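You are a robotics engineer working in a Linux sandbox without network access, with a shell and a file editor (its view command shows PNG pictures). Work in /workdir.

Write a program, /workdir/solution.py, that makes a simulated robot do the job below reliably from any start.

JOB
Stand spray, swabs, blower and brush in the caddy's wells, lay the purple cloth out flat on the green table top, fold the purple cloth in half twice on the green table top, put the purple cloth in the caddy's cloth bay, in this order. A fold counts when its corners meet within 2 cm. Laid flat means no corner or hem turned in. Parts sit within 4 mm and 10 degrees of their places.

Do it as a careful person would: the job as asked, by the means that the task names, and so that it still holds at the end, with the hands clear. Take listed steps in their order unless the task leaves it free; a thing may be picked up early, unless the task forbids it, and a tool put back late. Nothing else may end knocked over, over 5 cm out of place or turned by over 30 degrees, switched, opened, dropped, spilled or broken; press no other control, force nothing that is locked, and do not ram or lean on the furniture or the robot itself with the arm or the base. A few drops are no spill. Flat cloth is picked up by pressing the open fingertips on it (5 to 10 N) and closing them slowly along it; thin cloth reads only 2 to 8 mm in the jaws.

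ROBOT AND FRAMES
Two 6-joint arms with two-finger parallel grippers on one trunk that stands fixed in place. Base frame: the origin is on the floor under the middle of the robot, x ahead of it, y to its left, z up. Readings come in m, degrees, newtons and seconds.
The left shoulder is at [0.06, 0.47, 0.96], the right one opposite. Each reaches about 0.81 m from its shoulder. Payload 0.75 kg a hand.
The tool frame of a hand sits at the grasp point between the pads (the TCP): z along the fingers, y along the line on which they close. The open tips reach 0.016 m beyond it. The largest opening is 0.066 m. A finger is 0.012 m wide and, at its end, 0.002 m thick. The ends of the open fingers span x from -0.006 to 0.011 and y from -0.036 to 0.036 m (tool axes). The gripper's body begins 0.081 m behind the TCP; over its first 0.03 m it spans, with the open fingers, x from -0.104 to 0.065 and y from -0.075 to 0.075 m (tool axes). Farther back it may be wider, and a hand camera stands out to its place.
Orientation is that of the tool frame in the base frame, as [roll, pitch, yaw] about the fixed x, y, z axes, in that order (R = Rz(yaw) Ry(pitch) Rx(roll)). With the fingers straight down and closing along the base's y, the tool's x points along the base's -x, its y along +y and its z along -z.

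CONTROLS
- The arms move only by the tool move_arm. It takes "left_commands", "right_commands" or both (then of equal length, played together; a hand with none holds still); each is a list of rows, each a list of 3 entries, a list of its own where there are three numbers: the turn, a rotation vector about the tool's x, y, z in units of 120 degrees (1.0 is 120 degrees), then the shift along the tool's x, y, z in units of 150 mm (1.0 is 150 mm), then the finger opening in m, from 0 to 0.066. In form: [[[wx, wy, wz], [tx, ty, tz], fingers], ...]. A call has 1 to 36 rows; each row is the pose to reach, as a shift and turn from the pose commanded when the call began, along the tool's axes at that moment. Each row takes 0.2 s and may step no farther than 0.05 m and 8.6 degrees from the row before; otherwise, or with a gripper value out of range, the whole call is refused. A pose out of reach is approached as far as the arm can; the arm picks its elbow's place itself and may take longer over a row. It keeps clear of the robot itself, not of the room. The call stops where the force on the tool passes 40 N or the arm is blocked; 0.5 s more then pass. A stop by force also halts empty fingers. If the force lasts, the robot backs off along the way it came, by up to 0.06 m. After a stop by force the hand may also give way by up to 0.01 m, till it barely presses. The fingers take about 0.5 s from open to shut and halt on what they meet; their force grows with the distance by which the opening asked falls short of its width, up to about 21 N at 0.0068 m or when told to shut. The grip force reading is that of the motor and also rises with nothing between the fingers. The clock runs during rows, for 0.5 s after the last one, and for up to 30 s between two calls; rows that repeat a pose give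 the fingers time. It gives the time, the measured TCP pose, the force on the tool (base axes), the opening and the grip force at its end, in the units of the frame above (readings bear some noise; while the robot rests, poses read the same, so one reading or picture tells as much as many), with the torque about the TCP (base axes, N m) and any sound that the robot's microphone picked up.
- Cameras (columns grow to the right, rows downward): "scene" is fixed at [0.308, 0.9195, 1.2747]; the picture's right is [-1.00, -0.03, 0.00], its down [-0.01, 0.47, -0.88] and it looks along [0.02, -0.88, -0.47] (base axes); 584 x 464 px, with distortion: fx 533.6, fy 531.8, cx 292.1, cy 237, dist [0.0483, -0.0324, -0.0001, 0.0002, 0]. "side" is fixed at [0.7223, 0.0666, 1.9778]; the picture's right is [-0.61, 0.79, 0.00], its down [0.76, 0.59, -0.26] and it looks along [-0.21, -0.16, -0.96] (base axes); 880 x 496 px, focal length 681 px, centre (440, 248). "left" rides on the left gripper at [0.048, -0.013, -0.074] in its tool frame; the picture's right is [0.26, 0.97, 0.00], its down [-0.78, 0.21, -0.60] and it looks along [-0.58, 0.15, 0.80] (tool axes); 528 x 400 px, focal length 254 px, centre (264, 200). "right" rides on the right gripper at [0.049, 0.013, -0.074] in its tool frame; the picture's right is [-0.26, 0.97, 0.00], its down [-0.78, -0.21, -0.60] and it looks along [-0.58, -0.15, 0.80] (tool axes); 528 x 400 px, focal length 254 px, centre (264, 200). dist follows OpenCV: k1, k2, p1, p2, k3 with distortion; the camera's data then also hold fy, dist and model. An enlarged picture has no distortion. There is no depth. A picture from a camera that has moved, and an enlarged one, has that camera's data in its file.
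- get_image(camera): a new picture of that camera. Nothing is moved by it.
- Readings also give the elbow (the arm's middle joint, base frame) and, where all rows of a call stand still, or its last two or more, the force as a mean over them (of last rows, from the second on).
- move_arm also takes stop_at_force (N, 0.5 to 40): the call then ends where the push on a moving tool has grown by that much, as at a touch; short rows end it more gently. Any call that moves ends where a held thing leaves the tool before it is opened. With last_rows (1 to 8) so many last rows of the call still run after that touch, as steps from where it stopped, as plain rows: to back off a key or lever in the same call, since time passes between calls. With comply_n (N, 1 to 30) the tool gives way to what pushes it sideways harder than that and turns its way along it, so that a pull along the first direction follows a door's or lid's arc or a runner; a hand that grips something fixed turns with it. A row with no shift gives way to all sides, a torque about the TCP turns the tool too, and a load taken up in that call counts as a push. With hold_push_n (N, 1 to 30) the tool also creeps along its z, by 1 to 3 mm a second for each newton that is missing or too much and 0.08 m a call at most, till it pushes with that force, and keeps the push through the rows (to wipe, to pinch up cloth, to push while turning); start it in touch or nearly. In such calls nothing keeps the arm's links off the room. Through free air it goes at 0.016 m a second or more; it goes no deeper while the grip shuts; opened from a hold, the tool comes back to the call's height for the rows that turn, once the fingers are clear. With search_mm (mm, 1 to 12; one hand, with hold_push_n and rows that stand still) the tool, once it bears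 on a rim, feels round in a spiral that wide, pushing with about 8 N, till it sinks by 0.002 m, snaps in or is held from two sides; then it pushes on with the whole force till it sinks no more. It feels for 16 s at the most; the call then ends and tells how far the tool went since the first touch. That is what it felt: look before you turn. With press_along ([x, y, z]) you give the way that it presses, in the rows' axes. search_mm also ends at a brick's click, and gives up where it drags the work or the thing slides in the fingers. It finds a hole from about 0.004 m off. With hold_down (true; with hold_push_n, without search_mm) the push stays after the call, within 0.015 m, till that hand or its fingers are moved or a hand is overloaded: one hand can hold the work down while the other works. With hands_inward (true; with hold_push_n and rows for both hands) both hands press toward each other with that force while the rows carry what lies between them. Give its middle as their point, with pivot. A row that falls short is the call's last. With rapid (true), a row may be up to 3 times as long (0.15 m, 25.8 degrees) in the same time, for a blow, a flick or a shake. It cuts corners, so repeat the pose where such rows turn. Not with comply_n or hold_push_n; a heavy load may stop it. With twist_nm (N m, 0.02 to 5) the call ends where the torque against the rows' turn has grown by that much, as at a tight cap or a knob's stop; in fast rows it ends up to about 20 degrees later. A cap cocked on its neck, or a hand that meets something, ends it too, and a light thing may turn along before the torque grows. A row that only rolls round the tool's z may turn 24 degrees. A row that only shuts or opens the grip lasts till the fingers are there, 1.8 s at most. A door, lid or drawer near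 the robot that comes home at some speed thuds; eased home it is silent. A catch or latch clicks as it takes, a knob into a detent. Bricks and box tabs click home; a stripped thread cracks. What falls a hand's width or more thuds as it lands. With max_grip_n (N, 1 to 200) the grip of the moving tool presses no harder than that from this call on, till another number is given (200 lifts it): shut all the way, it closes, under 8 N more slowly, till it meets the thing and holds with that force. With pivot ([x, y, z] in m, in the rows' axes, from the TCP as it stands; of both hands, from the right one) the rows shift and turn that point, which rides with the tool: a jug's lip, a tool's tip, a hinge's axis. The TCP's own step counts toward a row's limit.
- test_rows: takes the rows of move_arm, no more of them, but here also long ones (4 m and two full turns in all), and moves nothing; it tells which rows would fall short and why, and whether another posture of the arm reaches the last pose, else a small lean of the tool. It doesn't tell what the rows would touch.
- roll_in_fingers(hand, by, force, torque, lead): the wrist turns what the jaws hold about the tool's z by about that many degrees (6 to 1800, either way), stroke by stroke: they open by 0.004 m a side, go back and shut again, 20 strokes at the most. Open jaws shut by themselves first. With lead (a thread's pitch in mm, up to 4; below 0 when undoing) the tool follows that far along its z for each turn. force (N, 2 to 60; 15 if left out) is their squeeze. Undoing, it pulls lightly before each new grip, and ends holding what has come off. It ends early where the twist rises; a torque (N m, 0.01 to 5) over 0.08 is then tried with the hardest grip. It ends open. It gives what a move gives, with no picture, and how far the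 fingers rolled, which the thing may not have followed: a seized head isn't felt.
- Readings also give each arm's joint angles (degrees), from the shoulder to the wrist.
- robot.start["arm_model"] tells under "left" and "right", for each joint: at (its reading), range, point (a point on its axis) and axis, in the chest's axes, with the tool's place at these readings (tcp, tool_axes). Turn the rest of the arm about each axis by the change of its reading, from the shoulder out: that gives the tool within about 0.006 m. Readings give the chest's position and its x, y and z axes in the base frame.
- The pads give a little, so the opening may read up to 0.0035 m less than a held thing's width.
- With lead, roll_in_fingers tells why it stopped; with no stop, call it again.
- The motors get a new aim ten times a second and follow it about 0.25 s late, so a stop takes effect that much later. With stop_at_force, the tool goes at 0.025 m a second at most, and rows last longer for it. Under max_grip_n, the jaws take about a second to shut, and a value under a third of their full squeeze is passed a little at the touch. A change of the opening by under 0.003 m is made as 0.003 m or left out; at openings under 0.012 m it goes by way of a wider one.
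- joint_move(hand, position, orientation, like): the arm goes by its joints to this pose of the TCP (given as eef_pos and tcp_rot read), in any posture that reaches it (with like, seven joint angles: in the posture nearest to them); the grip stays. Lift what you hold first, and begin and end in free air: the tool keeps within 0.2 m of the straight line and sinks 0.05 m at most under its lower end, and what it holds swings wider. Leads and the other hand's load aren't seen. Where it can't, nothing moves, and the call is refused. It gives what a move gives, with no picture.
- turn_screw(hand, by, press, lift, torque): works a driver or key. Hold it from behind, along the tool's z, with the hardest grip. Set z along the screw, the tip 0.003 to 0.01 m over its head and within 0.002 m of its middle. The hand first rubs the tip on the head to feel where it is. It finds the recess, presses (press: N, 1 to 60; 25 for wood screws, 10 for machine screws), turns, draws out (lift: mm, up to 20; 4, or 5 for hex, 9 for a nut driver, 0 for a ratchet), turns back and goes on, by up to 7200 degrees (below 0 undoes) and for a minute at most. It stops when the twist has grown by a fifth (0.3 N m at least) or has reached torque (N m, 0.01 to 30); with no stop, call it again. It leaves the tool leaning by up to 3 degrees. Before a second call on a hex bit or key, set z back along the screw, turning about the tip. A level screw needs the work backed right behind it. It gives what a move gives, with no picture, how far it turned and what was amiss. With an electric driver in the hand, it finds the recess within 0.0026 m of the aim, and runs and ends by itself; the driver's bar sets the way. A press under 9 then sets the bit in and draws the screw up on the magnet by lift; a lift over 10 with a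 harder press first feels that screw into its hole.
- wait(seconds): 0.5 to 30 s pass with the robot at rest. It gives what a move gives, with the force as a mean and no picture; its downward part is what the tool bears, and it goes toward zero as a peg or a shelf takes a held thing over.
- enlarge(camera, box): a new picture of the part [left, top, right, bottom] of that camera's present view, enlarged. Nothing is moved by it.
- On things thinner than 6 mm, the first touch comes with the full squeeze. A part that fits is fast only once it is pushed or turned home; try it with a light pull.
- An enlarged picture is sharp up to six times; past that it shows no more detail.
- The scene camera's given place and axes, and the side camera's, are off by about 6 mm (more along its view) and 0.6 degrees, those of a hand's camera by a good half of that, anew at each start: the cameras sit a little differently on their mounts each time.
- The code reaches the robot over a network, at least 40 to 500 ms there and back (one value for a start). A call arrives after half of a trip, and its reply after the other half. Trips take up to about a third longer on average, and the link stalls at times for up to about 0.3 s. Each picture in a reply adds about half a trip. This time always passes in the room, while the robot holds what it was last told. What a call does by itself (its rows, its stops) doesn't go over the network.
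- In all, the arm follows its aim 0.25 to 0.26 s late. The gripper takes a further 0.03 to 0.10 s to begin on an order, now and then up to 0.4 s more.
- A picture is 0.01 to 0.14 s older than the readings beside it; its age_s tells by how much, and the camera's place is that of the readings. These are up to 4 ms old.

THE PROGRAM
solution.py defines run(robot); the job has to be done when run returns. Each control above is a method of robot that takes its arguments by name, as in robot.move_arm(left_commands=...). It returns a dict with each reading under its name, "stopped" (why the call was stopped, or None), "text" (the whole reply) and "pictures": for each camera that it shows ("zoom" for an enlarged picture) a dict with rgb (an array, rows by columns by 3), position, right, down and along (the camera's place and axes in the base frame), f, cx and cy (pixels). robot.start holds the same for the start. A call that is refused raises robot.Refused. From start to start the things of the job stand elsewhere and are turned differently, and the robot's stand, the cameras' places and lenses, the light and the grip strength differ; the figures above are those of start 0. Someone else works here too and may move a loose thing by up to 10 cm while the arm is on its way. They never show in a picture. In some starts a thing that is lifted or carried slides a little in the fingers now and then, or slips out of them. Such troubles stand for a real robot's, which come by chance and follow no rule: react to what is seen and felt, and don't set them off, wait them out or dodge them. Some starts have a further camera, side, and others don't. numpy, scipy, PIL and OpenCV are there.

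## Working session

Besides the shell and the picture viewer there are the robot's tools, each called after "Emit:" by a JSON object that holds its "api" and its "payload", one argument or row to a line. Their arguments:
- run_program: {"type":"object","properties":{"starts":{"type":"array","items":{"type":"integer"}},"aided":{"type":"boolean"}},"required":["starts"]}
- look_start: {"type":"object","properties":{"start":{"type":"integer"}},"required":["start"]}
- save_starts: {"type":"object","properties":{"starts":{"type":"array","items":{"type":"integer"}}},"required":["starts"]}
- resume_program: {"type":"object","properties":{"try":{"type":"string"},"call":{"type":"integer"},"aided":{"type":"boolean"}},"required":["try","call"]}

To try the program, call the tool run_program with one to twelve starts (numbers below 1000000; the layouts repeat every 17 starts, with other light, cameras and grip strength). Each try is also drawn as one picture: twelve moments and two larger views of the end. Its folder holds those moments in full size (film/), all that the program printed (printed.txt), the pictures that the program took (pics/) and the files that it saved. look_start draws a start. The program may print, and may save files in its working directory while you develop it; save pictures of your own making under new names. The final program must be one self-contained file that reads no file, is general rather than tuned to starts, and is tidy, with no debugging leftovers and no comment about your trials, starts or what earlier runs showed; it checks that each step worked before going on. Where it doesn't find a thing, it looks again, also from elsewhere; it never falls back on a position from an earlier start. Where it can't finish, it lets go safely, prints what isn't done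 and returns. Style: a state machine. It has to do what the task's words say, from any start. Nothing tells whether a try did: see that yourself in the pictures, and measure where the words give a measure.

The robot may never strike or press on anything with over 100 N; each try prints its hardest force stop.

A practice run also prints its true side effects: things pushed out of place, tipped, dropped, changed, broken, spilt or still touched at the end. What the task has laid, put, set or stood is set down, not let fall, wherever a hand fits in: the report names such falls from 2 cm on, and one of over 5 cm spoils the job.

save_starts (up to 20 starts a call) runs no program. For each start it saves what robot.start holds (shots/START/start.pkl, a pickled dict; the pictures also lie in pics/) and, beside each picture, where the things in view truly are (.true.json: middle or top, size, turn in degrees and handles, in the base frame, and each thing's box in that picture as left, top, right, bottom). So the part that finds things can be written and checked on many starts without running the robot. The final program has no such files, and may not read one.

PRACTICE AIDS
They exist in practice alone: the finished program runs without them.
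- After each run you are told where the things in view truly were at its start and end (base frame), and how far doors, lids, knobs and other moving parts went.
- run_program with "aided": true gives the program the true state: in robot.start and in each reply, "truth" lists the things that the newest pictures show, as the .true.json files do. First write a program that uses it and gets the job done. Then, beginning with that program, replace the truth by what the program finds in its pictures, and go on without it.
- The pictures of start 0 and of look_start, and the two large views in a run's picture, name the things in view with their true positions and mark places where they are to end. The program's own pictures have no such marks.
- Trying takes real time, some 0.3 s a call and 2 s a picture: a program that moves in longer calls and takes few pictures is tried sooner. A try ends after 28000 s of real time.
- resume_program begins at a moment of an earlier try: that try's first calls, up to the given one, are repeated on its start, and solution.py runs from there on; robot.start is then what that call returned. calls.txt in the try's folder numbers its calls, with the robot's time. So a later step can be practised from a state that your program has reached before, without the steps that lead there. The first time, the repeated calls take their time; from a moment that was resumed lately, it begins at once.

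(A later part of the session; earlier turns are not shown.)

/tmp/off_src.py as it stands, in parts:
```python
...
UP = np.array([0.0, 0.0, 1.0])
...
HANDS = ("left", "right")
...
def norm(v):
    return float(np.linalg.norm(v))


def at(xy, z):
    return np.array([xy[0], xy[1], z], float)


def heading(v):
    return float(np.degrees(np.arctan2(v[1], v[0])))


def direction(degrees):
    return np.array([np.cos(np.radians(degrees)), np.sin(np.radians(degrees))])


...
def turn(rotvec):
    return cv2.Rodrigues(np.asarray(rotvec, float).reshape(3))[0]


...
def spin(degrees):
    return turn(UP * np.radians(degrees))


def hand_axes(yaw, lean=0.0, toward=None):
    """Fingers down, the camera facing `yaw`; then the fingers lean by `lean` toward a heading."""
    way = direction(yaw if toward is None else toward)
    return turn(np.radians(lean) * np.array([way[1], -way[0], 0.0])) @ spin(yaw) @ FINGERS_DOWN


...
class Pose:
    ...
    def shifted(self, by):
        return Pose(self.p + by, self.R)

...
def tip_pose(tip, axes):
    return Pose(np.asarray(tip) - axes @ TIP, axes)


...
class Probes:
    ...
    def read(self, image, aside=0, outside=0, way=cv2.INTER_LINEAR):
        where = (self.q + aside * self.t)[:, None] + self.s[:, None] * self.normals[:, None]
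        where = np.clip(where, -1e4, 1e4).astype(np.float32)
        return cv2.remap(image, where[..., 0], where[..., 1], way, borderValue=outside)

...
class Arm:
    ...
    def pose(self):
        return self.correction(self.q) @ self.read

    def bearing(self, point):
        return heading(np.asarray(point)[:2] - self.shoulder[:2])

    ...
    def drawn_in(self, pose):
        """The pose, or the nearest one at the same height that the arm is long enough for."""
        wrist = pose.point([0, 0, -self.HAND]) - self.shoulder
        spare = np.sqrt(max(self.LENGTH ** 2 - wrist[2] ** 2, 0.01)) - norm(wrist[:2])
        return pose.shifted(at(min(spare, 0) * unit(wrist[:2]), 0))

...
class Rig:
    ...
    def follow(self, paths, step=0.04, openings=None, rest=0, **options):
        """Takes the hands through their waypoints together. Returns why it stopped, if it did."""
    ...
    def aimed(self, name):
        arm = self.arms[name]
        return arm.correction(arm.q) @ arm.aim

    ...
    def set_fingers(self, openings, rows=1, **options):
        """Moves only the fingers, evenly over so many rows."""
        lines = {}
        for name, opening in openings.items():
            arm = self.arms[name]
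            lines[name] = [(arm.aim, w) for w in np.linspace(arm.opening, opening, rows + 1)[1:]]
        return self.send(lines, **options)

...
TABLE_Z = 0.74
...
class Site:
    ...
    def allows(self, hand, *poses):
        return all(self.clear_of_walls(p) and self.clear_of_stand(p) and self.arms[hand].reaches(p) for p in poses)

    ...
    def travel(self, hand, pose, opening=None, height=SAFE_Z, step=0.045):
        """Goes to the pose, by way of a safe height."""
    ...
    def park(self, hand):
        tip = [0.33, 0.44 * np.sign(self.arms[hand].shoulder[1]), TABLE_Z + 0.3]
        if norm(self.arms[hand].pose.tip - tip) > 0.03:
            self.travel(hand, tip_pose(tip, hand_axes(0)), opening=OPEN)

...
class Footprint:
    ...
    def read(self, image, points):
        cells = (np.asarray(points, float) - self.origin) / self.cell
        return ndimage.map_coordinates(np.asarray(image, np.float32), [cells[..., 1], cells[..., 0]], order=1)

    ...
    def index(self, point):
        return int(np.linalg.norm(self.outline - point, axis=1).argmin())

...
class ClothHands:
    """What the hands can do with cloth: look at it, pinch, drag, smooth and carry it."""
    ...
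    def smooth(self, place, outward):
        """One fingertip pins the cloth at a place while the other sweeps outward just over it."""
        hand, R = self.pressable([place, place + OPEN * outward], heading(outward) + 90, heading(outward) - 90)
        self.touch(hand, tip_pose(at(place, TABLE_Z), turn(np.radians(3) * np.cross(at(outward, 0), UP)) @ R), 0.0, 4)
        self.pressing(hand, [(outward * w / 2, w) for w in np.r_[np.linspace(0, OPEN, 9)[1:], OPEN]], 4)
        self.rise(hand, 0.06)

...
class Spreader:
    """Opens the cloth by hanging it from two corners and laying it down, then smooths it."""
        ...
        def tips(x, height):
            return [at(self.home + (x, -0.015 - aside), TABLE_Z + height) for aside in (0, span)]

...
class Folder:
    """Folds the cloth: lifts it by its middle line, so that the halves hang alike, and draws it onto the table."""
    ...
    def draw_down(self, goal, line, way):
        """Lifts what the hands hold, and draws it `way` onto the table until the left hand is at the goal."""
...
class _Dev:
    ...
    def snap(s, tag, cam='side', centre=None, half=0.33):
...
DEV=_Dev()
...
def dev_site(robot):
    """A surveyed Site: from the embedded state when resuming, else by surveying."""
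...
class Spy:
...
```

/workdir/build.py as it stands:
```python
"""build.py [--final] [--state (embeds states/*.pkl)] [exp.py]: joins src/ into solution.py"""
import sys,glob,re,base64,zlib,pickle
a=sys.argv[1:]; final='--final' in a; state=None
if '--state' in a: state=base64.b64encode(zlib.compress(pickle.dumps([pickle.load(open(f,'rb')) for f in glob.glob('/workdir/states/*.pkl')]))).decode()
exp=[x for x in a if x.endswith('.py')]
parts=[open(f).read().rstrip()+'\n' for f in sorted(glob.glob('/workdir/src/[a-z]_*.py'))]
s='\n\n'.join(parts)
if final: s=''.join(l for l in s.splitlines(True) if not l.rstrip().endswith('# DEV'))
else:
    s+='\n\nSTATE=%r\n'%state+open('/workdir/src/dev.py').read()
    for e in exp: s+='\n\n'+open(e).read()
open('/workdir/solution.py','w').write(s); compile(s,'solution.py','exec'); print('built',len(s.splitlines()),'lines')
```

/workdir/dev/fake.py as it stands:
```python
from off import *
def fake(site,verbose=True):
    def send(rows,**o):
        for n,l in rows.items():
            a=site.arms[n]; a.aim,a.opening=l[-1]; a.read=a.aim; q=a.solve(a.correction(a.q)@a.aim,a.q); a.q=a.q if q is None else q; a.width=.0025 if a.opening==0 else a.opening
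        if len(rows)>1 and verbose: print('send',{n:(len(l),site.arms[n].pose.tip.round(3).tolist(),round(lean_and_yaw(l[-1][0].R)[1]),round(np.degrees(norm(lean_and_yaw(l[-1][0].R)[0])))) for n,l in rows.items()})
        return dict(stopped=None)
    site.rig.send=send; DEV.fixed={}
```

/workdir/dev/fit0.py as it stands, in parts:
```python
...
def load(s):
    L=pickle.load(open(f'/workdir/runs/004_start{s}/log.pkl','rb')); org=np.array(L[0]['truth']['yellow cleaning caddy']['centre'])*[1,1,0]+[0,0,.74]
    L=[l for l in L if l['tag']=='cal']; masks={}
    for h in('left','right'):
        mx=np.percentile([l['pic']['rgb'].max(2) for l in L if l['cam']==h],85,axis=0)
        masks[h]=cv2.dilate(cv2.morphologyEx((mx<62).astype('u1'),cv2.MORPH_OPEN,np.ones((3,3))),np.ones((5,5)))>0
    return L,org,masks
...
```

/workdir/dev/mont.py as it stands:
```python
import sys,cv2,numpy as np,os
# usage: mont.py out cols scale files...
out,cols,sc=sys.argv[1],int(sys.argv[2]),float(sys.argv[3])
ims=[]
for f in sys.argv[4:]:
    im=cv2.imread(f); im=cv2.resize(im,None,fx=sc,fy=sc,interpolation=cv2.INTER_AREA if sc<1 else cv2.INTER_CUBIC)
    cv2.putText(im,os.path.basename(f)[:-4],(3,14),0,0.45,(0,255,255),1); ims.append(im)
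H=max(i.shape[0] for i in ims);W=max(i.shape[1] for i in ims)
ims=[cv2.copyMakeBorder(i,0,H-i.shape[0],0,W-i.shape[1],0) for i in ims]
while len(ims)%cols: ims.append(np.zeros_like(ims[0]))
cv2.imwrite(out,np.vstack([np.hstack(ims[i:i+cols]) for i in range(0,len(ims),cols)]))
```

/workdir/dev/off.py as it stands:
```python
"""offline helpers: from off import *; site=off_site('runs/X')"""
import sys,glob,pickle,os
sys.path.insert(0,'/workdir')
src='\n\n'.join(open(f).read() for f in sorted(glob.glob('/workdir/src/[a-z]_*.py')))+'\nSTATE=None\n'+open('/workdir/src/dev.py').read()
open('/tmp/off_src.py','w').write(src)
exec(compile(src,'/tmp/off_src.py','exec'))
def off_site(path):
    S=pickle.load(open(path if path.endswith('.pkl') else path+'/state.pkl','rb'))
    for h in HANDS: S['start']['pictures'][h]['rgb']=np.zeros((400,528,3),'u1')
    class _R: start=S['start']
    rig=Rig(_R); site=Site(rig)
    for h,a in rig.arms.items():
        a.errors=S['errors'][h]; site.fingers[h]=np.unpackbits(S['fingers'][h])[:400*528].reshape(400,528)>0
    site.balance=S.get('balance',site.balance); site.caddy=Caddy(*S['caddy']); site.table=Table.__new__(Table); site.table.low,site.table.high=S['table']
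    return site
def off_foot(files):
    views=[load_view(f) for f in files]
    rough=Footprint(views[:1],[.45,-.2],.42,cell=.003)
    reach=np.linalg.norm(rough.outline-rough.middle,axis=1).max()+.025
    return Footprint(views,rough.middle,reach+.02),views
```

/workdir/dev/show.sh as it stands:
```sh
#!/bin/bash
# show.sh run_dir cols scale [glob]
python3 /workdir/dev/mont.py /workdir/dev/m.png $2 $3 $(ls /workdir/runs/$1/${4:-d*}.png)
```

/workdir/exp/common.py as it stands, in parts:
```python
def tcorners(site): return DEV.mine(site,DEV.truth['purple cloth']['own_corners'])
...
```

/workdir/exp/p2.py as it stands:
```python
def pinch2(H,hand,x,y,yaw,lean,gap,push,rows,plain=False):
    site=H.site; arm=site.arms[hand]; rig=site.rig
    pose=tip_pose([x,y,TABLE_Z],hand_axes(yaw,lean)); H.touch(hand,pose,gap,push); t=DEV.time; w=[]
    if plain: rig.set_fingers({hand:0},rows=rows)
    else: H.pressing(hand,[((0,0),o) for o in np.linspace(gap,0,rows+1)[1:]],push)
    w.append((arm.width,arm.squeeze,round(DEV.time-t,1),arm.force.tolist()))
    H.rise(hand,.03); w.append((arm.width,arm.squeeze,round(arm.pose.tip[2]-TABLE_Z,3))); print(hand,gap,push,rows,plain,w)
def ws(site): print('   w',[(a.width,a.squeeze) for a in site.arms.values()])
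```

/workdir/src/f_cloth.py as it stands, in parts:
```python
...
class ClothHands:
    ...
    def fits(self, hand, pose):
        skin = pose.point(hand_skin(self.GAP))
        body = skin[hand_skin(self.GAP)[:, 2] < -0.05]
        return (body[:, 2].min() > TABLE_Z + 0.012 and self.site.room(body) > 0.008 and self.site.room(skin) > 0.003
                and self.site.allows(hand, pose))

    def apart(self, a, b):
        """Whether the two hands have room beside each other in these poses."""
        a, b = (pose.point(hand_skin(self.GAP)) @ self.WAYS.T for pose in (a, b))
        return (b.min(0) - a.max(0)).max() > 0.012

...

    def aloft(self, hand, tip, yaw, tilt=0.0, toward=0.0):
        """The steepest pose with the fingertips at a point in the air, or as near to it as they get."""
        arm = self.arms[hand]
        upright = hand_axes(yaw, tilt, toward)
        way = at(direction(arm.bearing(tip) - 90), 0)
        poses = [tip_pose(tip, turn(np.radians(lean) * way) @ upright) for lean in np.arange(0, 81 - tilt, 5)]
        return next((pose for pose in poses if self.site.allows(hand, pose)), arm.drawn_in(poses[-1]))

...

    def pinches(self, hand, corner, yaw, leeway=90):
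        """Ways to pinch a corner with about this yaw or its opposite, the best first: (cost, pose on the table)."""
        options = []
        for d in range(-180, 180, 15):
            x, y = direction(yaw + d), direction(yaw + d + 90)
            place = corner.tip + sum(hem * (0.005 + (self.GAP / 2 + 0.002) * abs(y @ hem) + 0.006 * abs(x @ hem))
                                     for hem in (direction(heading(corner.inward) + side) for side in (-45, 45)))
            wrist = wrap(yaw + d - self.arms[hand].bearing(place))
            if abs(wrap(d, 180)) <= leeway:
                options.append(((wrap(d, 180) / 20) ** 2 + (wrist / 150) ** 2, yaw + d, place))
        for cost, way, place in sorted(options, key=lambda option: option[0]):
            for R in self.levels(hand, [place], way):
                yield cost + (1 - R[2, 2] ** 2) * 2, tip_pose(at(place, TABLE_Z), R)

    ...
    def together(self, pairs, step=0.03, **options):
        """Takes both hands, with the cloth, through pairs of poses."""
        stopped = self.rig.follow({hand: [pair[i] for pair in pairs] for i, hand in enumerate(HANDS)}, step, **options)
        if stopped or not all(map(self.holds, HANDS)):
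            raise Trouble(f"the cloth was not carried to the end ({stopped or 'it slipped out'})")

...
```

Emit:
{"api": "resume_program", "payload": {
  "try": "036_start3",
  "call": 296,
  "aided": true
}}

```text
start 3: the program ran to its end; ended at 646 s after 57 calls; force stops 0; side effects: none; picture: runs/040_start3/film.png
truly, at the start (base frame, m): blue spray bottle middle [0.345, 0.308, 0.79], turned 56.0 degrees; white swab pot middle [0.314, 0.147, 0.777], turned -174.0 degrees; red dust blower middle [0.334, 0.236, 0.794], turned -68.0 degrees; dusting brush middle [0.306, 0.041, 0.793], turned -149.0 degrees; purple cloth middle [0.588, -0.215, 0.753], its own corners [[0.579, -0.1, 0.75], [0.541, -0.179, 0.741], [0.562, -0.341, 0.741], [0.681, -0.206, 0.741]], 24% lying open; green table top top [0.536, -0.108, 0.74], turned 90.0 degrees; caddy's cloth bay top [0.5, 0.126, 0.744], turned -90.0 degrees; yellow cleaning caddy middle [0.5, 0.19, 0.753], turned -90.0 degrees
truly, at the end (base frame, m): blue spray bottle middle [0.345, 0.308, 0.79], turned 56.0 degrees; white swab pot middle [0.314, 0.147, 0.777], turned -174.0 degrees; red dust blower middle [0.334, 0.236, 0.794], turned -68.0 degrees; dusting brush middle [0.433, 0.3, 0.776], turned -102.0 degrees; purple cloth middle [0.481, 0.127, 0.749], its own corners [[0.56, 0.094, 0.77], [0.567, 0.061, 0.749], [0.593, 0.089, 0.745], [0.561, 0.092, 0.765]], 27% lying open; green table top top [0.536, -0.108, 0.74], turned 90.0 degrees; caddy's cloth bay top [0.5, 0.126, 0.744], turned -90.0 degrees; yellow cleaning caddy middle [0.5, 0.19, 0.753], turned -90.0 degrees
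right 0.064 8 4 True [(0.0025, 31.5, 5.2, [-3.0, -1.5, 9.8]), (0.0025, 30.6, np.float64(0.009))]
left 0.064 8 4 True [(0.0087, 8.7, 6.7, [-3.0, 3.3, 7.0]), (0.0086, 7.4, np.float64(0.009))]
  snap 0 up [[0.498, -0.152, 0.79], [0.406, -0.135, 0.816], [0.442, -0.157, 0.764], [0.484, -0.148, 0.799]] 0.08 0.939 {}
   w [(0.0086, 7.6), (0.0025, 31.1)]
  snap 1 hang [[0.564, -0.156, 0.801], [0.49, -0.182, 0.809], [0.522, -0.172, 0.768], [0.551, -0.156, 0.803]] 0.08 0.951 {}
  snap 2 down [[0.461, -0.16, 0.763], [0.394, -0.149, 0.74], [0.483, -0.173, 0.741], [0.457, -0.162, 0.758]] 0.24 0.785 {}
  snap 3 end [[0.458, -0.159, 0.765], [0.394, -0.151, 0.74], [0.485, -0.173, 0.741], [0.456, -0.16, 0.761]] 0.28 0.772 {}
   scan d004 area 0.29  open 0.28 [[455, -156, 25], [391, -148, 0], [482, -170, 1], [453, -157, 21]]
CALL 30
[ 0.3044 -0.0551] [ 0.3069 -0.1504]
tips z [np.float64(0.0108), np.float64(0.0047)] [np.float64(0.348), np.float64(0.299)]
   w [(0.0659, 0.0), (0.0029, 4.1)]
tips z [np.float64(0.0047), np.float64(0.0108)] [np.float64(0.296), np.float64(0.346)]
   w [(0.0047, 3.4), (0.0029, 3.4)]
  snap 9 up [[0.358, -0.141, 0.788], [0.297, -0.168, 0.797], [0.324, -0.151, 0.75], [0.351, -0.145, 0.787]] 0.08 0.929 {}
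   w [(0.0047, 3.6), (0.0029, 3.4)]
  snap 10 hang [[0.677, 0.098, 0.795], [0.617, 0.072, 0.8], [0.639, 0.089, 0.755], [0.67, 0.096, 0.794]] 0.09 0.932 {}
  snap 11 down [[0.556, 0.092, 0.77], [0.562, 0.058, 0.75], [0.589, 0.086, 0.745], [0.557, 0.09, 0.764]] 0.24 0.784 {}
  snap 12 bay [[0.56, 0.094, 0.77], [0.567, 0.061, 0.749], [0.593, 0.089, 0.745], [0.561, 0.092, 0.765]] 0.27 0.771 {}
END 57
```

```bash
cd /workdir; dev/show.sh 040_start3 4 0.9
```

```text
(no output)
```

View /workdir/dev/m.png

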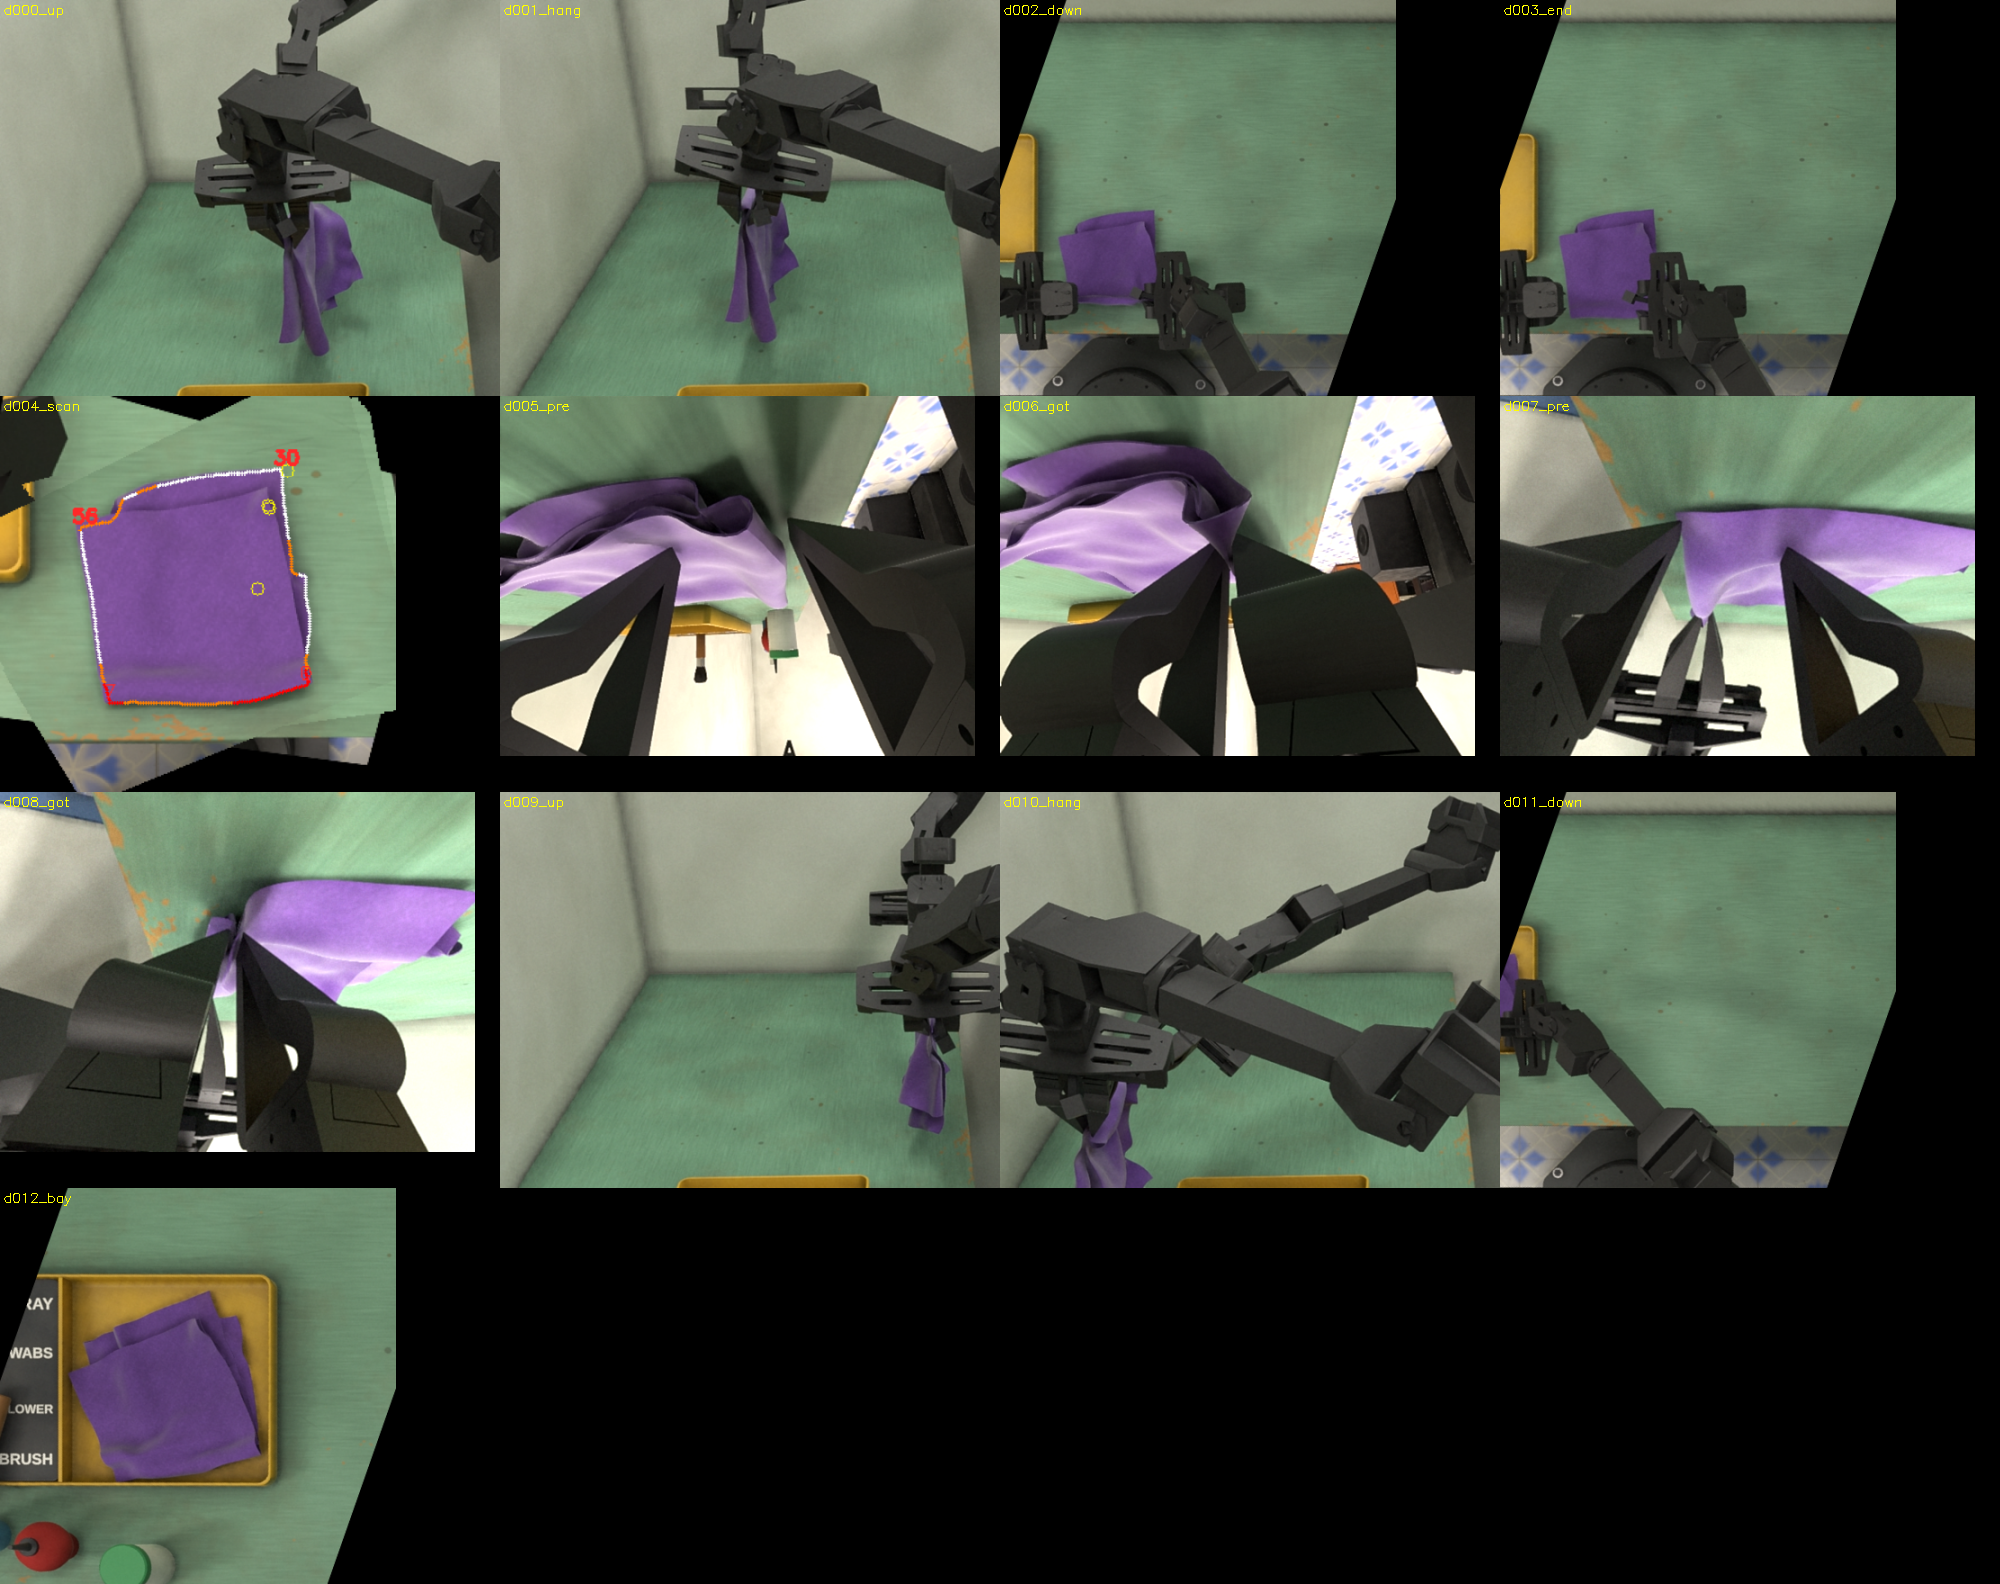

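```bash
cd /workdir
cat > exp/r.py <<'EOF'
def run(robot):
    robot=Spy(robot); site=dev_site(robot); H=ClothHands(site); S=Spreader(H); F=Folder(S); rig=site.rig
    DEV.snap('start'); T=tcorners(site)[:,:2]
    out=direction(-135); H.smooth(T[2]-.055*out,out); DEV.snap('iron')
    H.smooth(T[2]-.03*out,out); DEV.snap('iron')
    out=direction(-45); H.smooth(T[0]-.045*out,out); DEV.snap('iron'); T=tcorners(site)[:,:2]
    x=T[:,0].mean(); print('mid',x)
    pinch2(H,'right',x,-.133,-90,0,.064,8,4,True); DEV.snap('r'); print(site.arms['right'].pose.tip)
    pinch2(H,'left',x+.003,-.028,-90,40,.064,8,4,True); DEV.snap('l'); print(site.arms['left'].pose.tip)
    F.draw_down(S.home+(.03,-.02),-90,np.array([-1.,0])); site.park('right'); DEV.snap('end',centre=[.4,-.1,.74],half=.16)
    print('END',DEV.calls)
EOF
python3 build.py --state exp/common.py exp/p2.py exp/r.py; nproc; python3 - <<'EOF'
import json
for s in range(17):
    c=json.load(open(f'/workdir/shots/{s}/pics/000_scene.json')); print(s,[round(x,2) for x in c['position']],[round(x,2) for x in c['along']],round(c['f']))
EOF
```

```text
built 2321 lines
2
0 [0.31, 0.92, 1.27] [0.02, -0.88, -0.47] 534
1 [-0.01, 0.78, 1.32] [0.34, -0.78, -0.53] 570
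2 [0.31, 1.62, 1.56] [0.05, -0.91, -0.41] 624
3 [0.34, 0.9, 1.35] [-0.03, -0.84, -0.54] 520
4 [0.34, 0.91, 1.36] [0.01, -0.84, -0.54] 524
5 [0.4, 0.98, 1.1] [-0.11, -0.95, -0.28] 624
6 [0.3, 0.93, 1.1] [0.07, -0.95, -0.29] 624
7 [0.35, 0.95, 1.23] [-0.1, -0.9, -0.42] 570
8 [0.11, 1.2, 1.28] [0.2, -0.92, -0.34] 624
9 [0.21, 0.87, 1.24] [0.08, -0.9, -0.44] 542
10 [0.31, 1.32, 1.16] [0.03, -0.97, -0.24] 624
11 [0.06, 1.25, 1.28] [0.21, -0.92, -0.34] 624
12 [0.43, 0.93, 1.36] [-0.15, -0.84, -0.52] 563
13 [0.58, 0.97, 1.14] [-0.22, -0.92, -0.32] 569
14 [0.33, 1.33, 1.13] [0.01, -0.98, -0.21] 624
15 [-0.02, 1.25, 1.2] [0.31, -0.91, -0.28] 624
16 [0.1, 1.27, 1.27] [0.19, -0.93, -0.33] 624
```

Emit:
{"api": "resume_program", "payload": {
  "try": "036_start3",
  "call": 296,
  "aided": true
}}

```text
start 3: the program ran to its end; ended at 614 s after 45 calls; force stops 0; side effects: none; picture: runs/041_start3/film.png
truly, at the start (base frame, m): blue spray bottle middle [0.345, 0.308, 0.79], turned 56.0 degrees; white swab pot middle [0.314, 0.147, 0.777], turned -174.0 degrees; red dust blower middle [0.334, 0.236, 0.794], turned -68.0 degrees; dusting brush middle [0.306, 0.041, 0.793], turned -149.0 degrees; purple cloth middle [0.588, -0.215, 0.753], its own corners [[0.579, -0.1, 0.75], [0.541, -0.179, 0.741], [0.562, -0.341, 0.741], [0.681, -0.206, 0.741]], 24% lying open; green table top top [0.536, -0.108, 0.74], turned 90.0 degrees; caddy's cloth bay top [0.5, 0.126, 0.744], turned -90.0 degrees; yellow cleaning caddy middle [0.5, 0.19, 0.753], turned -90.0 degrees
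truly, at the end (base frame, m): blue spray bottle middle [0.345, 0.308, 0.79], turned 56.0 degrees; white swab pot middle [0.314, 0.147, 0.777], turned -174.0 degrees; red dust blower middle [0.334, 0.236, 0.794], turned -68.0 degrees; dusting brush middle [0.502, 0.272, 0.815], turned -149.0 degrees; purple cloth middle [0.371, -0.105, 0.751], its own corners [[0.466, -0.166, 0.747], [0.375, -0.155, 0.745], [0.411, -0.165, 0.743], [0.45, -0.169, 0.741]], 24% lying open; green table top top [0.536, -0.108, 0.74], turned 90.0 degrees; caddy's cloth bay top [0.5, 0.126, 0.744], turned -90.0 degrees; yellow cleaning caddy middle [0.5, 0.19, 0.753], turned -90.0 degrees
  snap 0 start [[0.636, -0.151, 0.757], [0.337, -0.164, 0.765], [0.315, -0.162, 0.744], [0.622, -0.147, 0.755]] 0.5 0.765 {}
  snap 1 iron [[0.636, -0.151, 0.757], [0.335, -0.169, 0.759], [0.317, -0.162, 0.743], [0.622, -0.147, 0.755]] 0.5 0.759 {}
  snap 2 iron [[0.636, -0.151, 0.757], [0.335, -0.17, 0.75], [0.32, -0.159, 0.742], [0.622, -0.147, 0.755]] 0.5 0.759 {}
  snap 3 iron [[0.635, -0.15, 0.747], [0.335, -0.17, 0.75], [0.32, -0.159, 0.742], [0.624, -0.146, 0.741]] 0.5 0.754 {}
mid 0.47589818657271543
right 0.064 8 4 True [(0.0068, 6.7, 7.0, [-3.9, -4.1, 11.0]), (0.0027, 30.9, np.float64(0.01))]
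  snap 4 r [[0.599, -0.184, 0.746], [0.372, -0.192, 0.743], [0.352, -0.183, 0.742], [0.596, -0.174, 0.741]] 0.43 0.777 {}
[ 0.4719 -0.136   0.7502]
left 0.064 8 4 True [(0.007, 4.0, 7.1, [0.6, -0.2, 7.1]), (0.003, 31.2, np.float64(0.01))]
  snap 5 l [[0.601, -0.163, 0.747], [0.364, -0.175, 0.745], [0.347, -0.166, 0.742], [0.597, -0.158, 0.741]] 0.4 0.781 {}
[ 0.4756 -0.0279  0.7504]
  snap 6 up [[0.495, -0.161, 0.78], [0.444, -0.146, 0.805], [0.452, -0.149, 0.79], [0.491, -0.155, 0.802]] 0.1 0.935 {}
   w [(0.0023, 28.8), (0.0027, 31.3)]
  snap 7 hang [[0.554, -0.193, 0.799], [0.503, -0.177, 0.816], [0.509, -0.184, 0.803], [0.546, -0.183, 0.816]] 0.09 0.949 {}
  snap 8 down [[0.462, -0.169, 0.745], [0.373, -0.154, 0.745], [0.409, -0.165, 0.742], [0.448, -0.17, 0.741]] 0.21 0.785 {}
  snap 9 end [[0.466, -0.166, 0.747], [0.375, -0.155, 0.745], [0.411, -0.165, 0.743], [0.45, -0.169, 0.741]] 0.24 0.787 {}
END 45
```

```bash
cd /workdir; dev/show.sh 041_start3 4 0.9
```

```text
(no output)
```

View /workdir/dev/m.png

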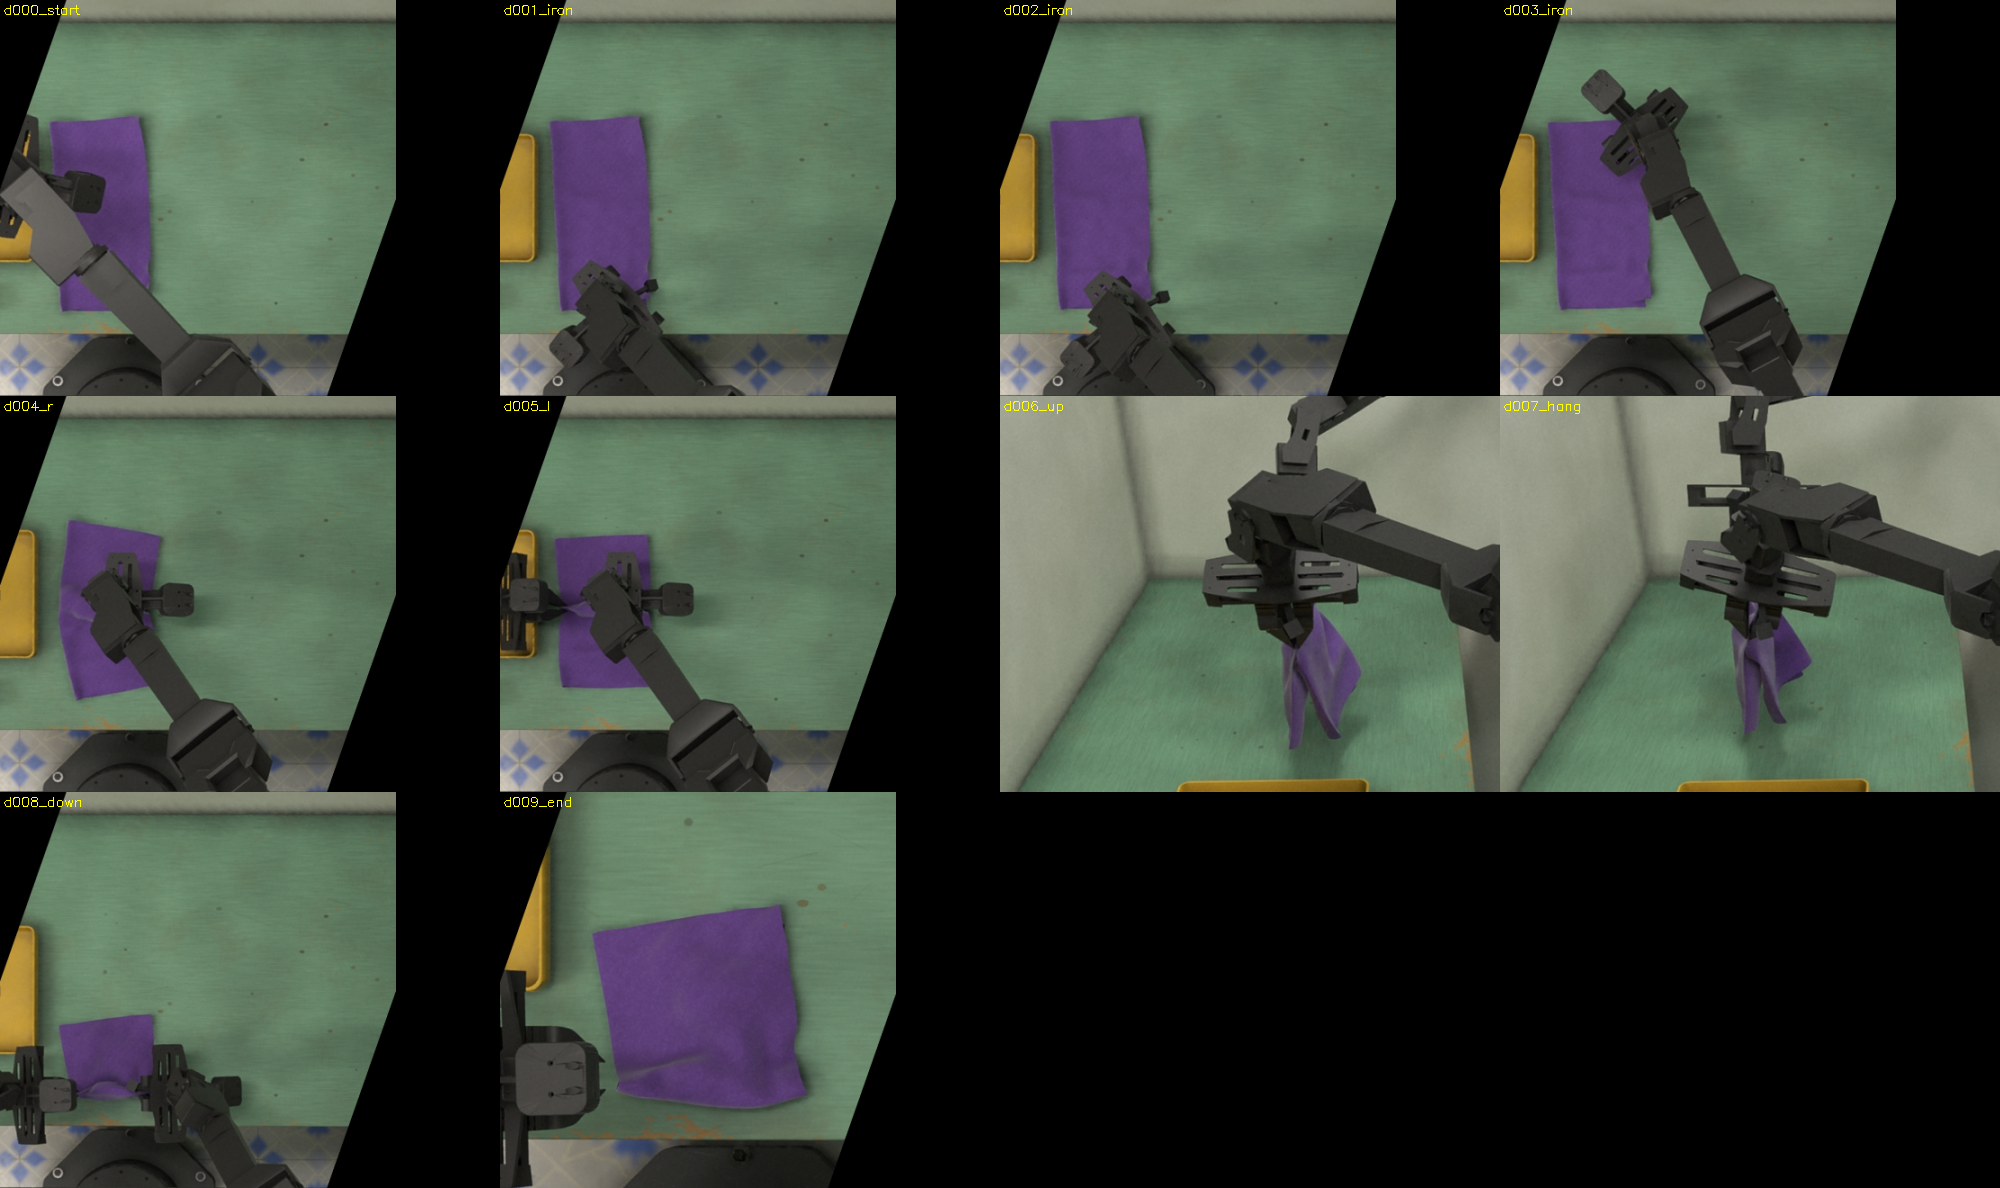

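```bash
cd /workdir && python3 dev/mont.py dev/m.png 3 1.1 shots/14/pics/000_scene.png shots/12/pics/000_scene.png shots/6/pics/000_scene.png shots/13/pics/000_scene.png shots/5/pics/000_scene.png shots/2/pics/000_scene.png
```

```text
(no output)
```

View /workdir/dev/m.png

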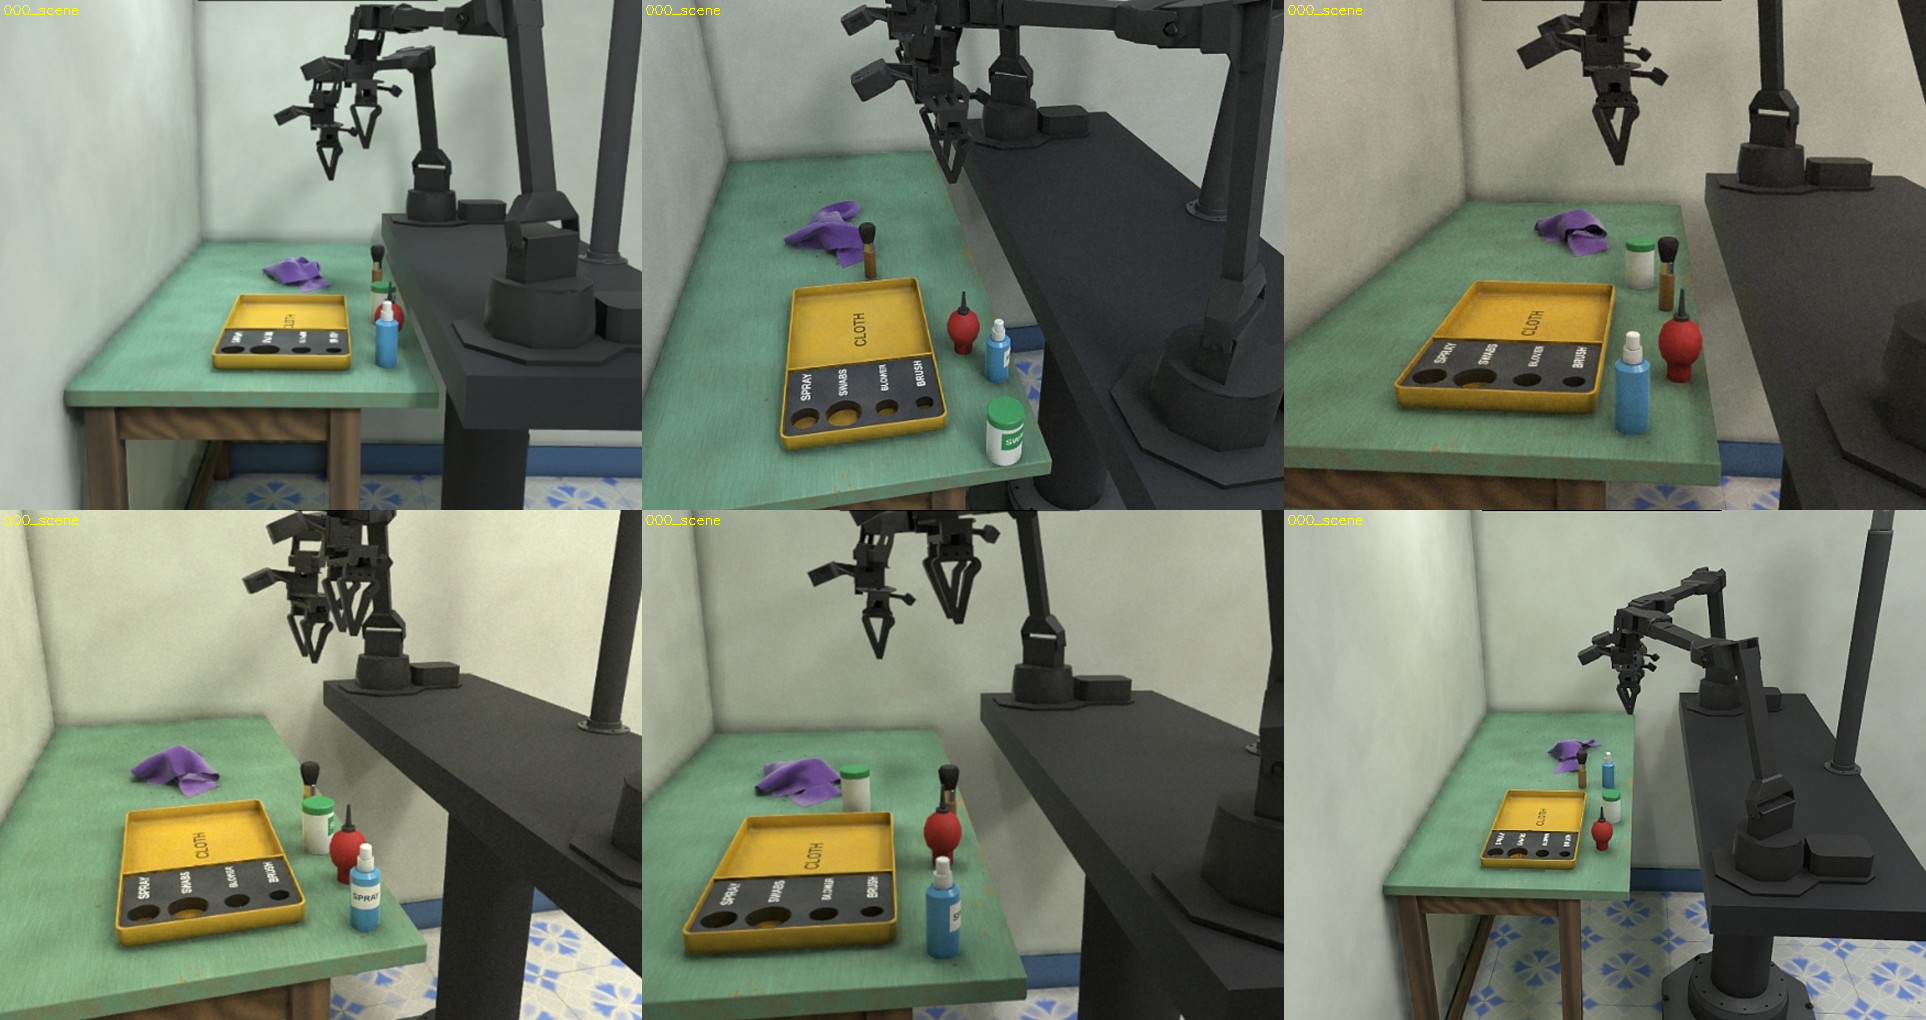

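```bash
cd /workdir && python3 - <<'EOF'
import re
p='src/f_cloth.py'; s=open(p).read()
a=s.index("    def aloft("); b=s.index("    def pinches(")
s=s[:a]+'''    def aloft(self, hand, tip, axes):
        """The pose with the fingertips at a point, leaning from these axes no more than the arm needs."""
        arm = self.arms[hand]
        way = at(direction(arm.bearing(tip) - 90), 0)
        poses = [tip_pose(tip, turn(np.radians(lean) * way) @ axes) for lean in np.arange(0, 81, 4)]
        poses = [pose for pose in poses if pose.R[2, 2] < -0.15]
        return next((pose for pose in poses if self.site.allows(hand, pose)), arm.drawn_in(poses[-1]))

    def both_aloft(self, tips, axes):
        way = at(direction(heading(tips[1] - tips[0]) - 90), 0)
        for tilt in np.radians(np.arange(0, 41, 5)):
            poses = [self.aloft(hand, tip, turn(side * tilt * way) @ R)
                     for hand, tip, R, side in zip(HANDS, tips, axes, (1, -1))]
            if self.apart(*poses):
                break
        return poses

'''+s[b:]
open(p,'w').write(s)
EOF
cat > exp/p3.py <<'EOF'
def draw(H,way,grow=.004,snaps=()):
    """way: list of legs, each a list of (left xy, heading of line, height)"""
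    site=H.site; a,b=(site.arms[h].pose.tip[:2] for h in HANDS); axes=[site.arms[h].pose.R for h in HANDS]; span=norm(b-a)+grow; l0=heading(b-a)
    def pair(p,line,h):
        if p is None: p,line=a,l0
        return H.both_aloft([at(p,TABLE_Z+h),at(p+span*direction(line),TABLE_Z+h)],[spin(line-l0)@R for R in axes])
    for i,leg in enumerate(way):
        H.together([pair(*m) for m in leg]); 
        if i<len(snaps): DEV.snap(*snaps[i]); ws(site)
def letgo(H):
    H.site.rig.set_fingers(dict.fromkeys(HANDS, 0.02), rows=2)
    H.site.rig.follow({hand: [arm.drawn_in(H.site.rig.aimed(hand).shifted(0.08 * UP))] for hand, arm in H.arms.items()}, step=0.025)
EOF
cat > exp/r.py <<'EOF'
def run(robot):
    robot=Spy(robot); site=dev_site(robot); H=ClothHands(site); S=Spreader(H); F=Folder(S); rig=site.rig
    x=.472; near=site.table.low[0]+.006; print(near)
    pinch2(H,'right',x,-.139,-90,0,.064,8,4,True)
    pinch2(H,'left',x+.003,-.024,-90,40,.064,8,4,True)
    P=lambda dx,h:(np.array([near+dx,-.03]),-90,h)
    draw(H,[[(None,0,.08),(None,0,.16)],[P(-.035,.16),P(-.035,.07)],[P(.02,.05),P(.07,.04)],[P(.14,.03),P(.17,.014)]],snaps=[('up','scene'),('edge','scene'),('on','scene')])
    letgo(H); site.park('right'); site.park('left'); DEV.snap('end',centre=[.4,-.1,.74],half=.16)
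    print('END',DEV.calls)
EOF
python3 build.py --state exp/common.py exp/p2.py exp/p3.py exp/r.py; cat > /tmp/t.py <<'EOF'
import sys; sys.path.insert(0,'/workdir/dev')
import off
from fake import *
exec(open('exp/p3.py').read()); ws=lambda s:None
site=off_site('runs/035_start3'); fake(site)
H=ClothHands(site); S=Spreader(H); F=Folder(S); near=.282
a,b=tip_pose([.475,-.024,.75],hand_axes(-90,40)),tip_pose([.472,-.139,.75],hand_axes(-90,0)); print(H.apart(a,b),H.fits('left',a))
site.travel('left',a,opening=0); site.travel('right',b,opening=0)
P=lambda dx,h:(np.array([near+dx,-.03]),-90,h)
draw(H,[[(None,0,.08),(None,0,.16)],[P(-.035,.16),P(-.035,.07)],[P(.02,.05),P(.07,.04)],[P(.14,.03),P(.17,.014)]])
EOF
python3 /tmp/t.py
```

```text
built 2334 lines
True True
send {'left': (6, [0.475, -0.024, 0.9], -88, 42), 'right': (6, [0.472, -0.144, 0.9], -88, 3)}
send {'left': (11, [0.247, -0.03, 0.81], -86, 40), 'right': (11, [0.246, -0.15, 0.81], -85, 2)}
send {'left': (4, [0.352, -0.03, 0.78], -86, 41), 'right': (4, [0.352, -0.15, 0.78], -86, 2)}
send {'left': (5, [0.452, -0.03, 0.754], -86, 41), 'right': (5, [0.452, -0.15, 0.754], -86, 2)}
```

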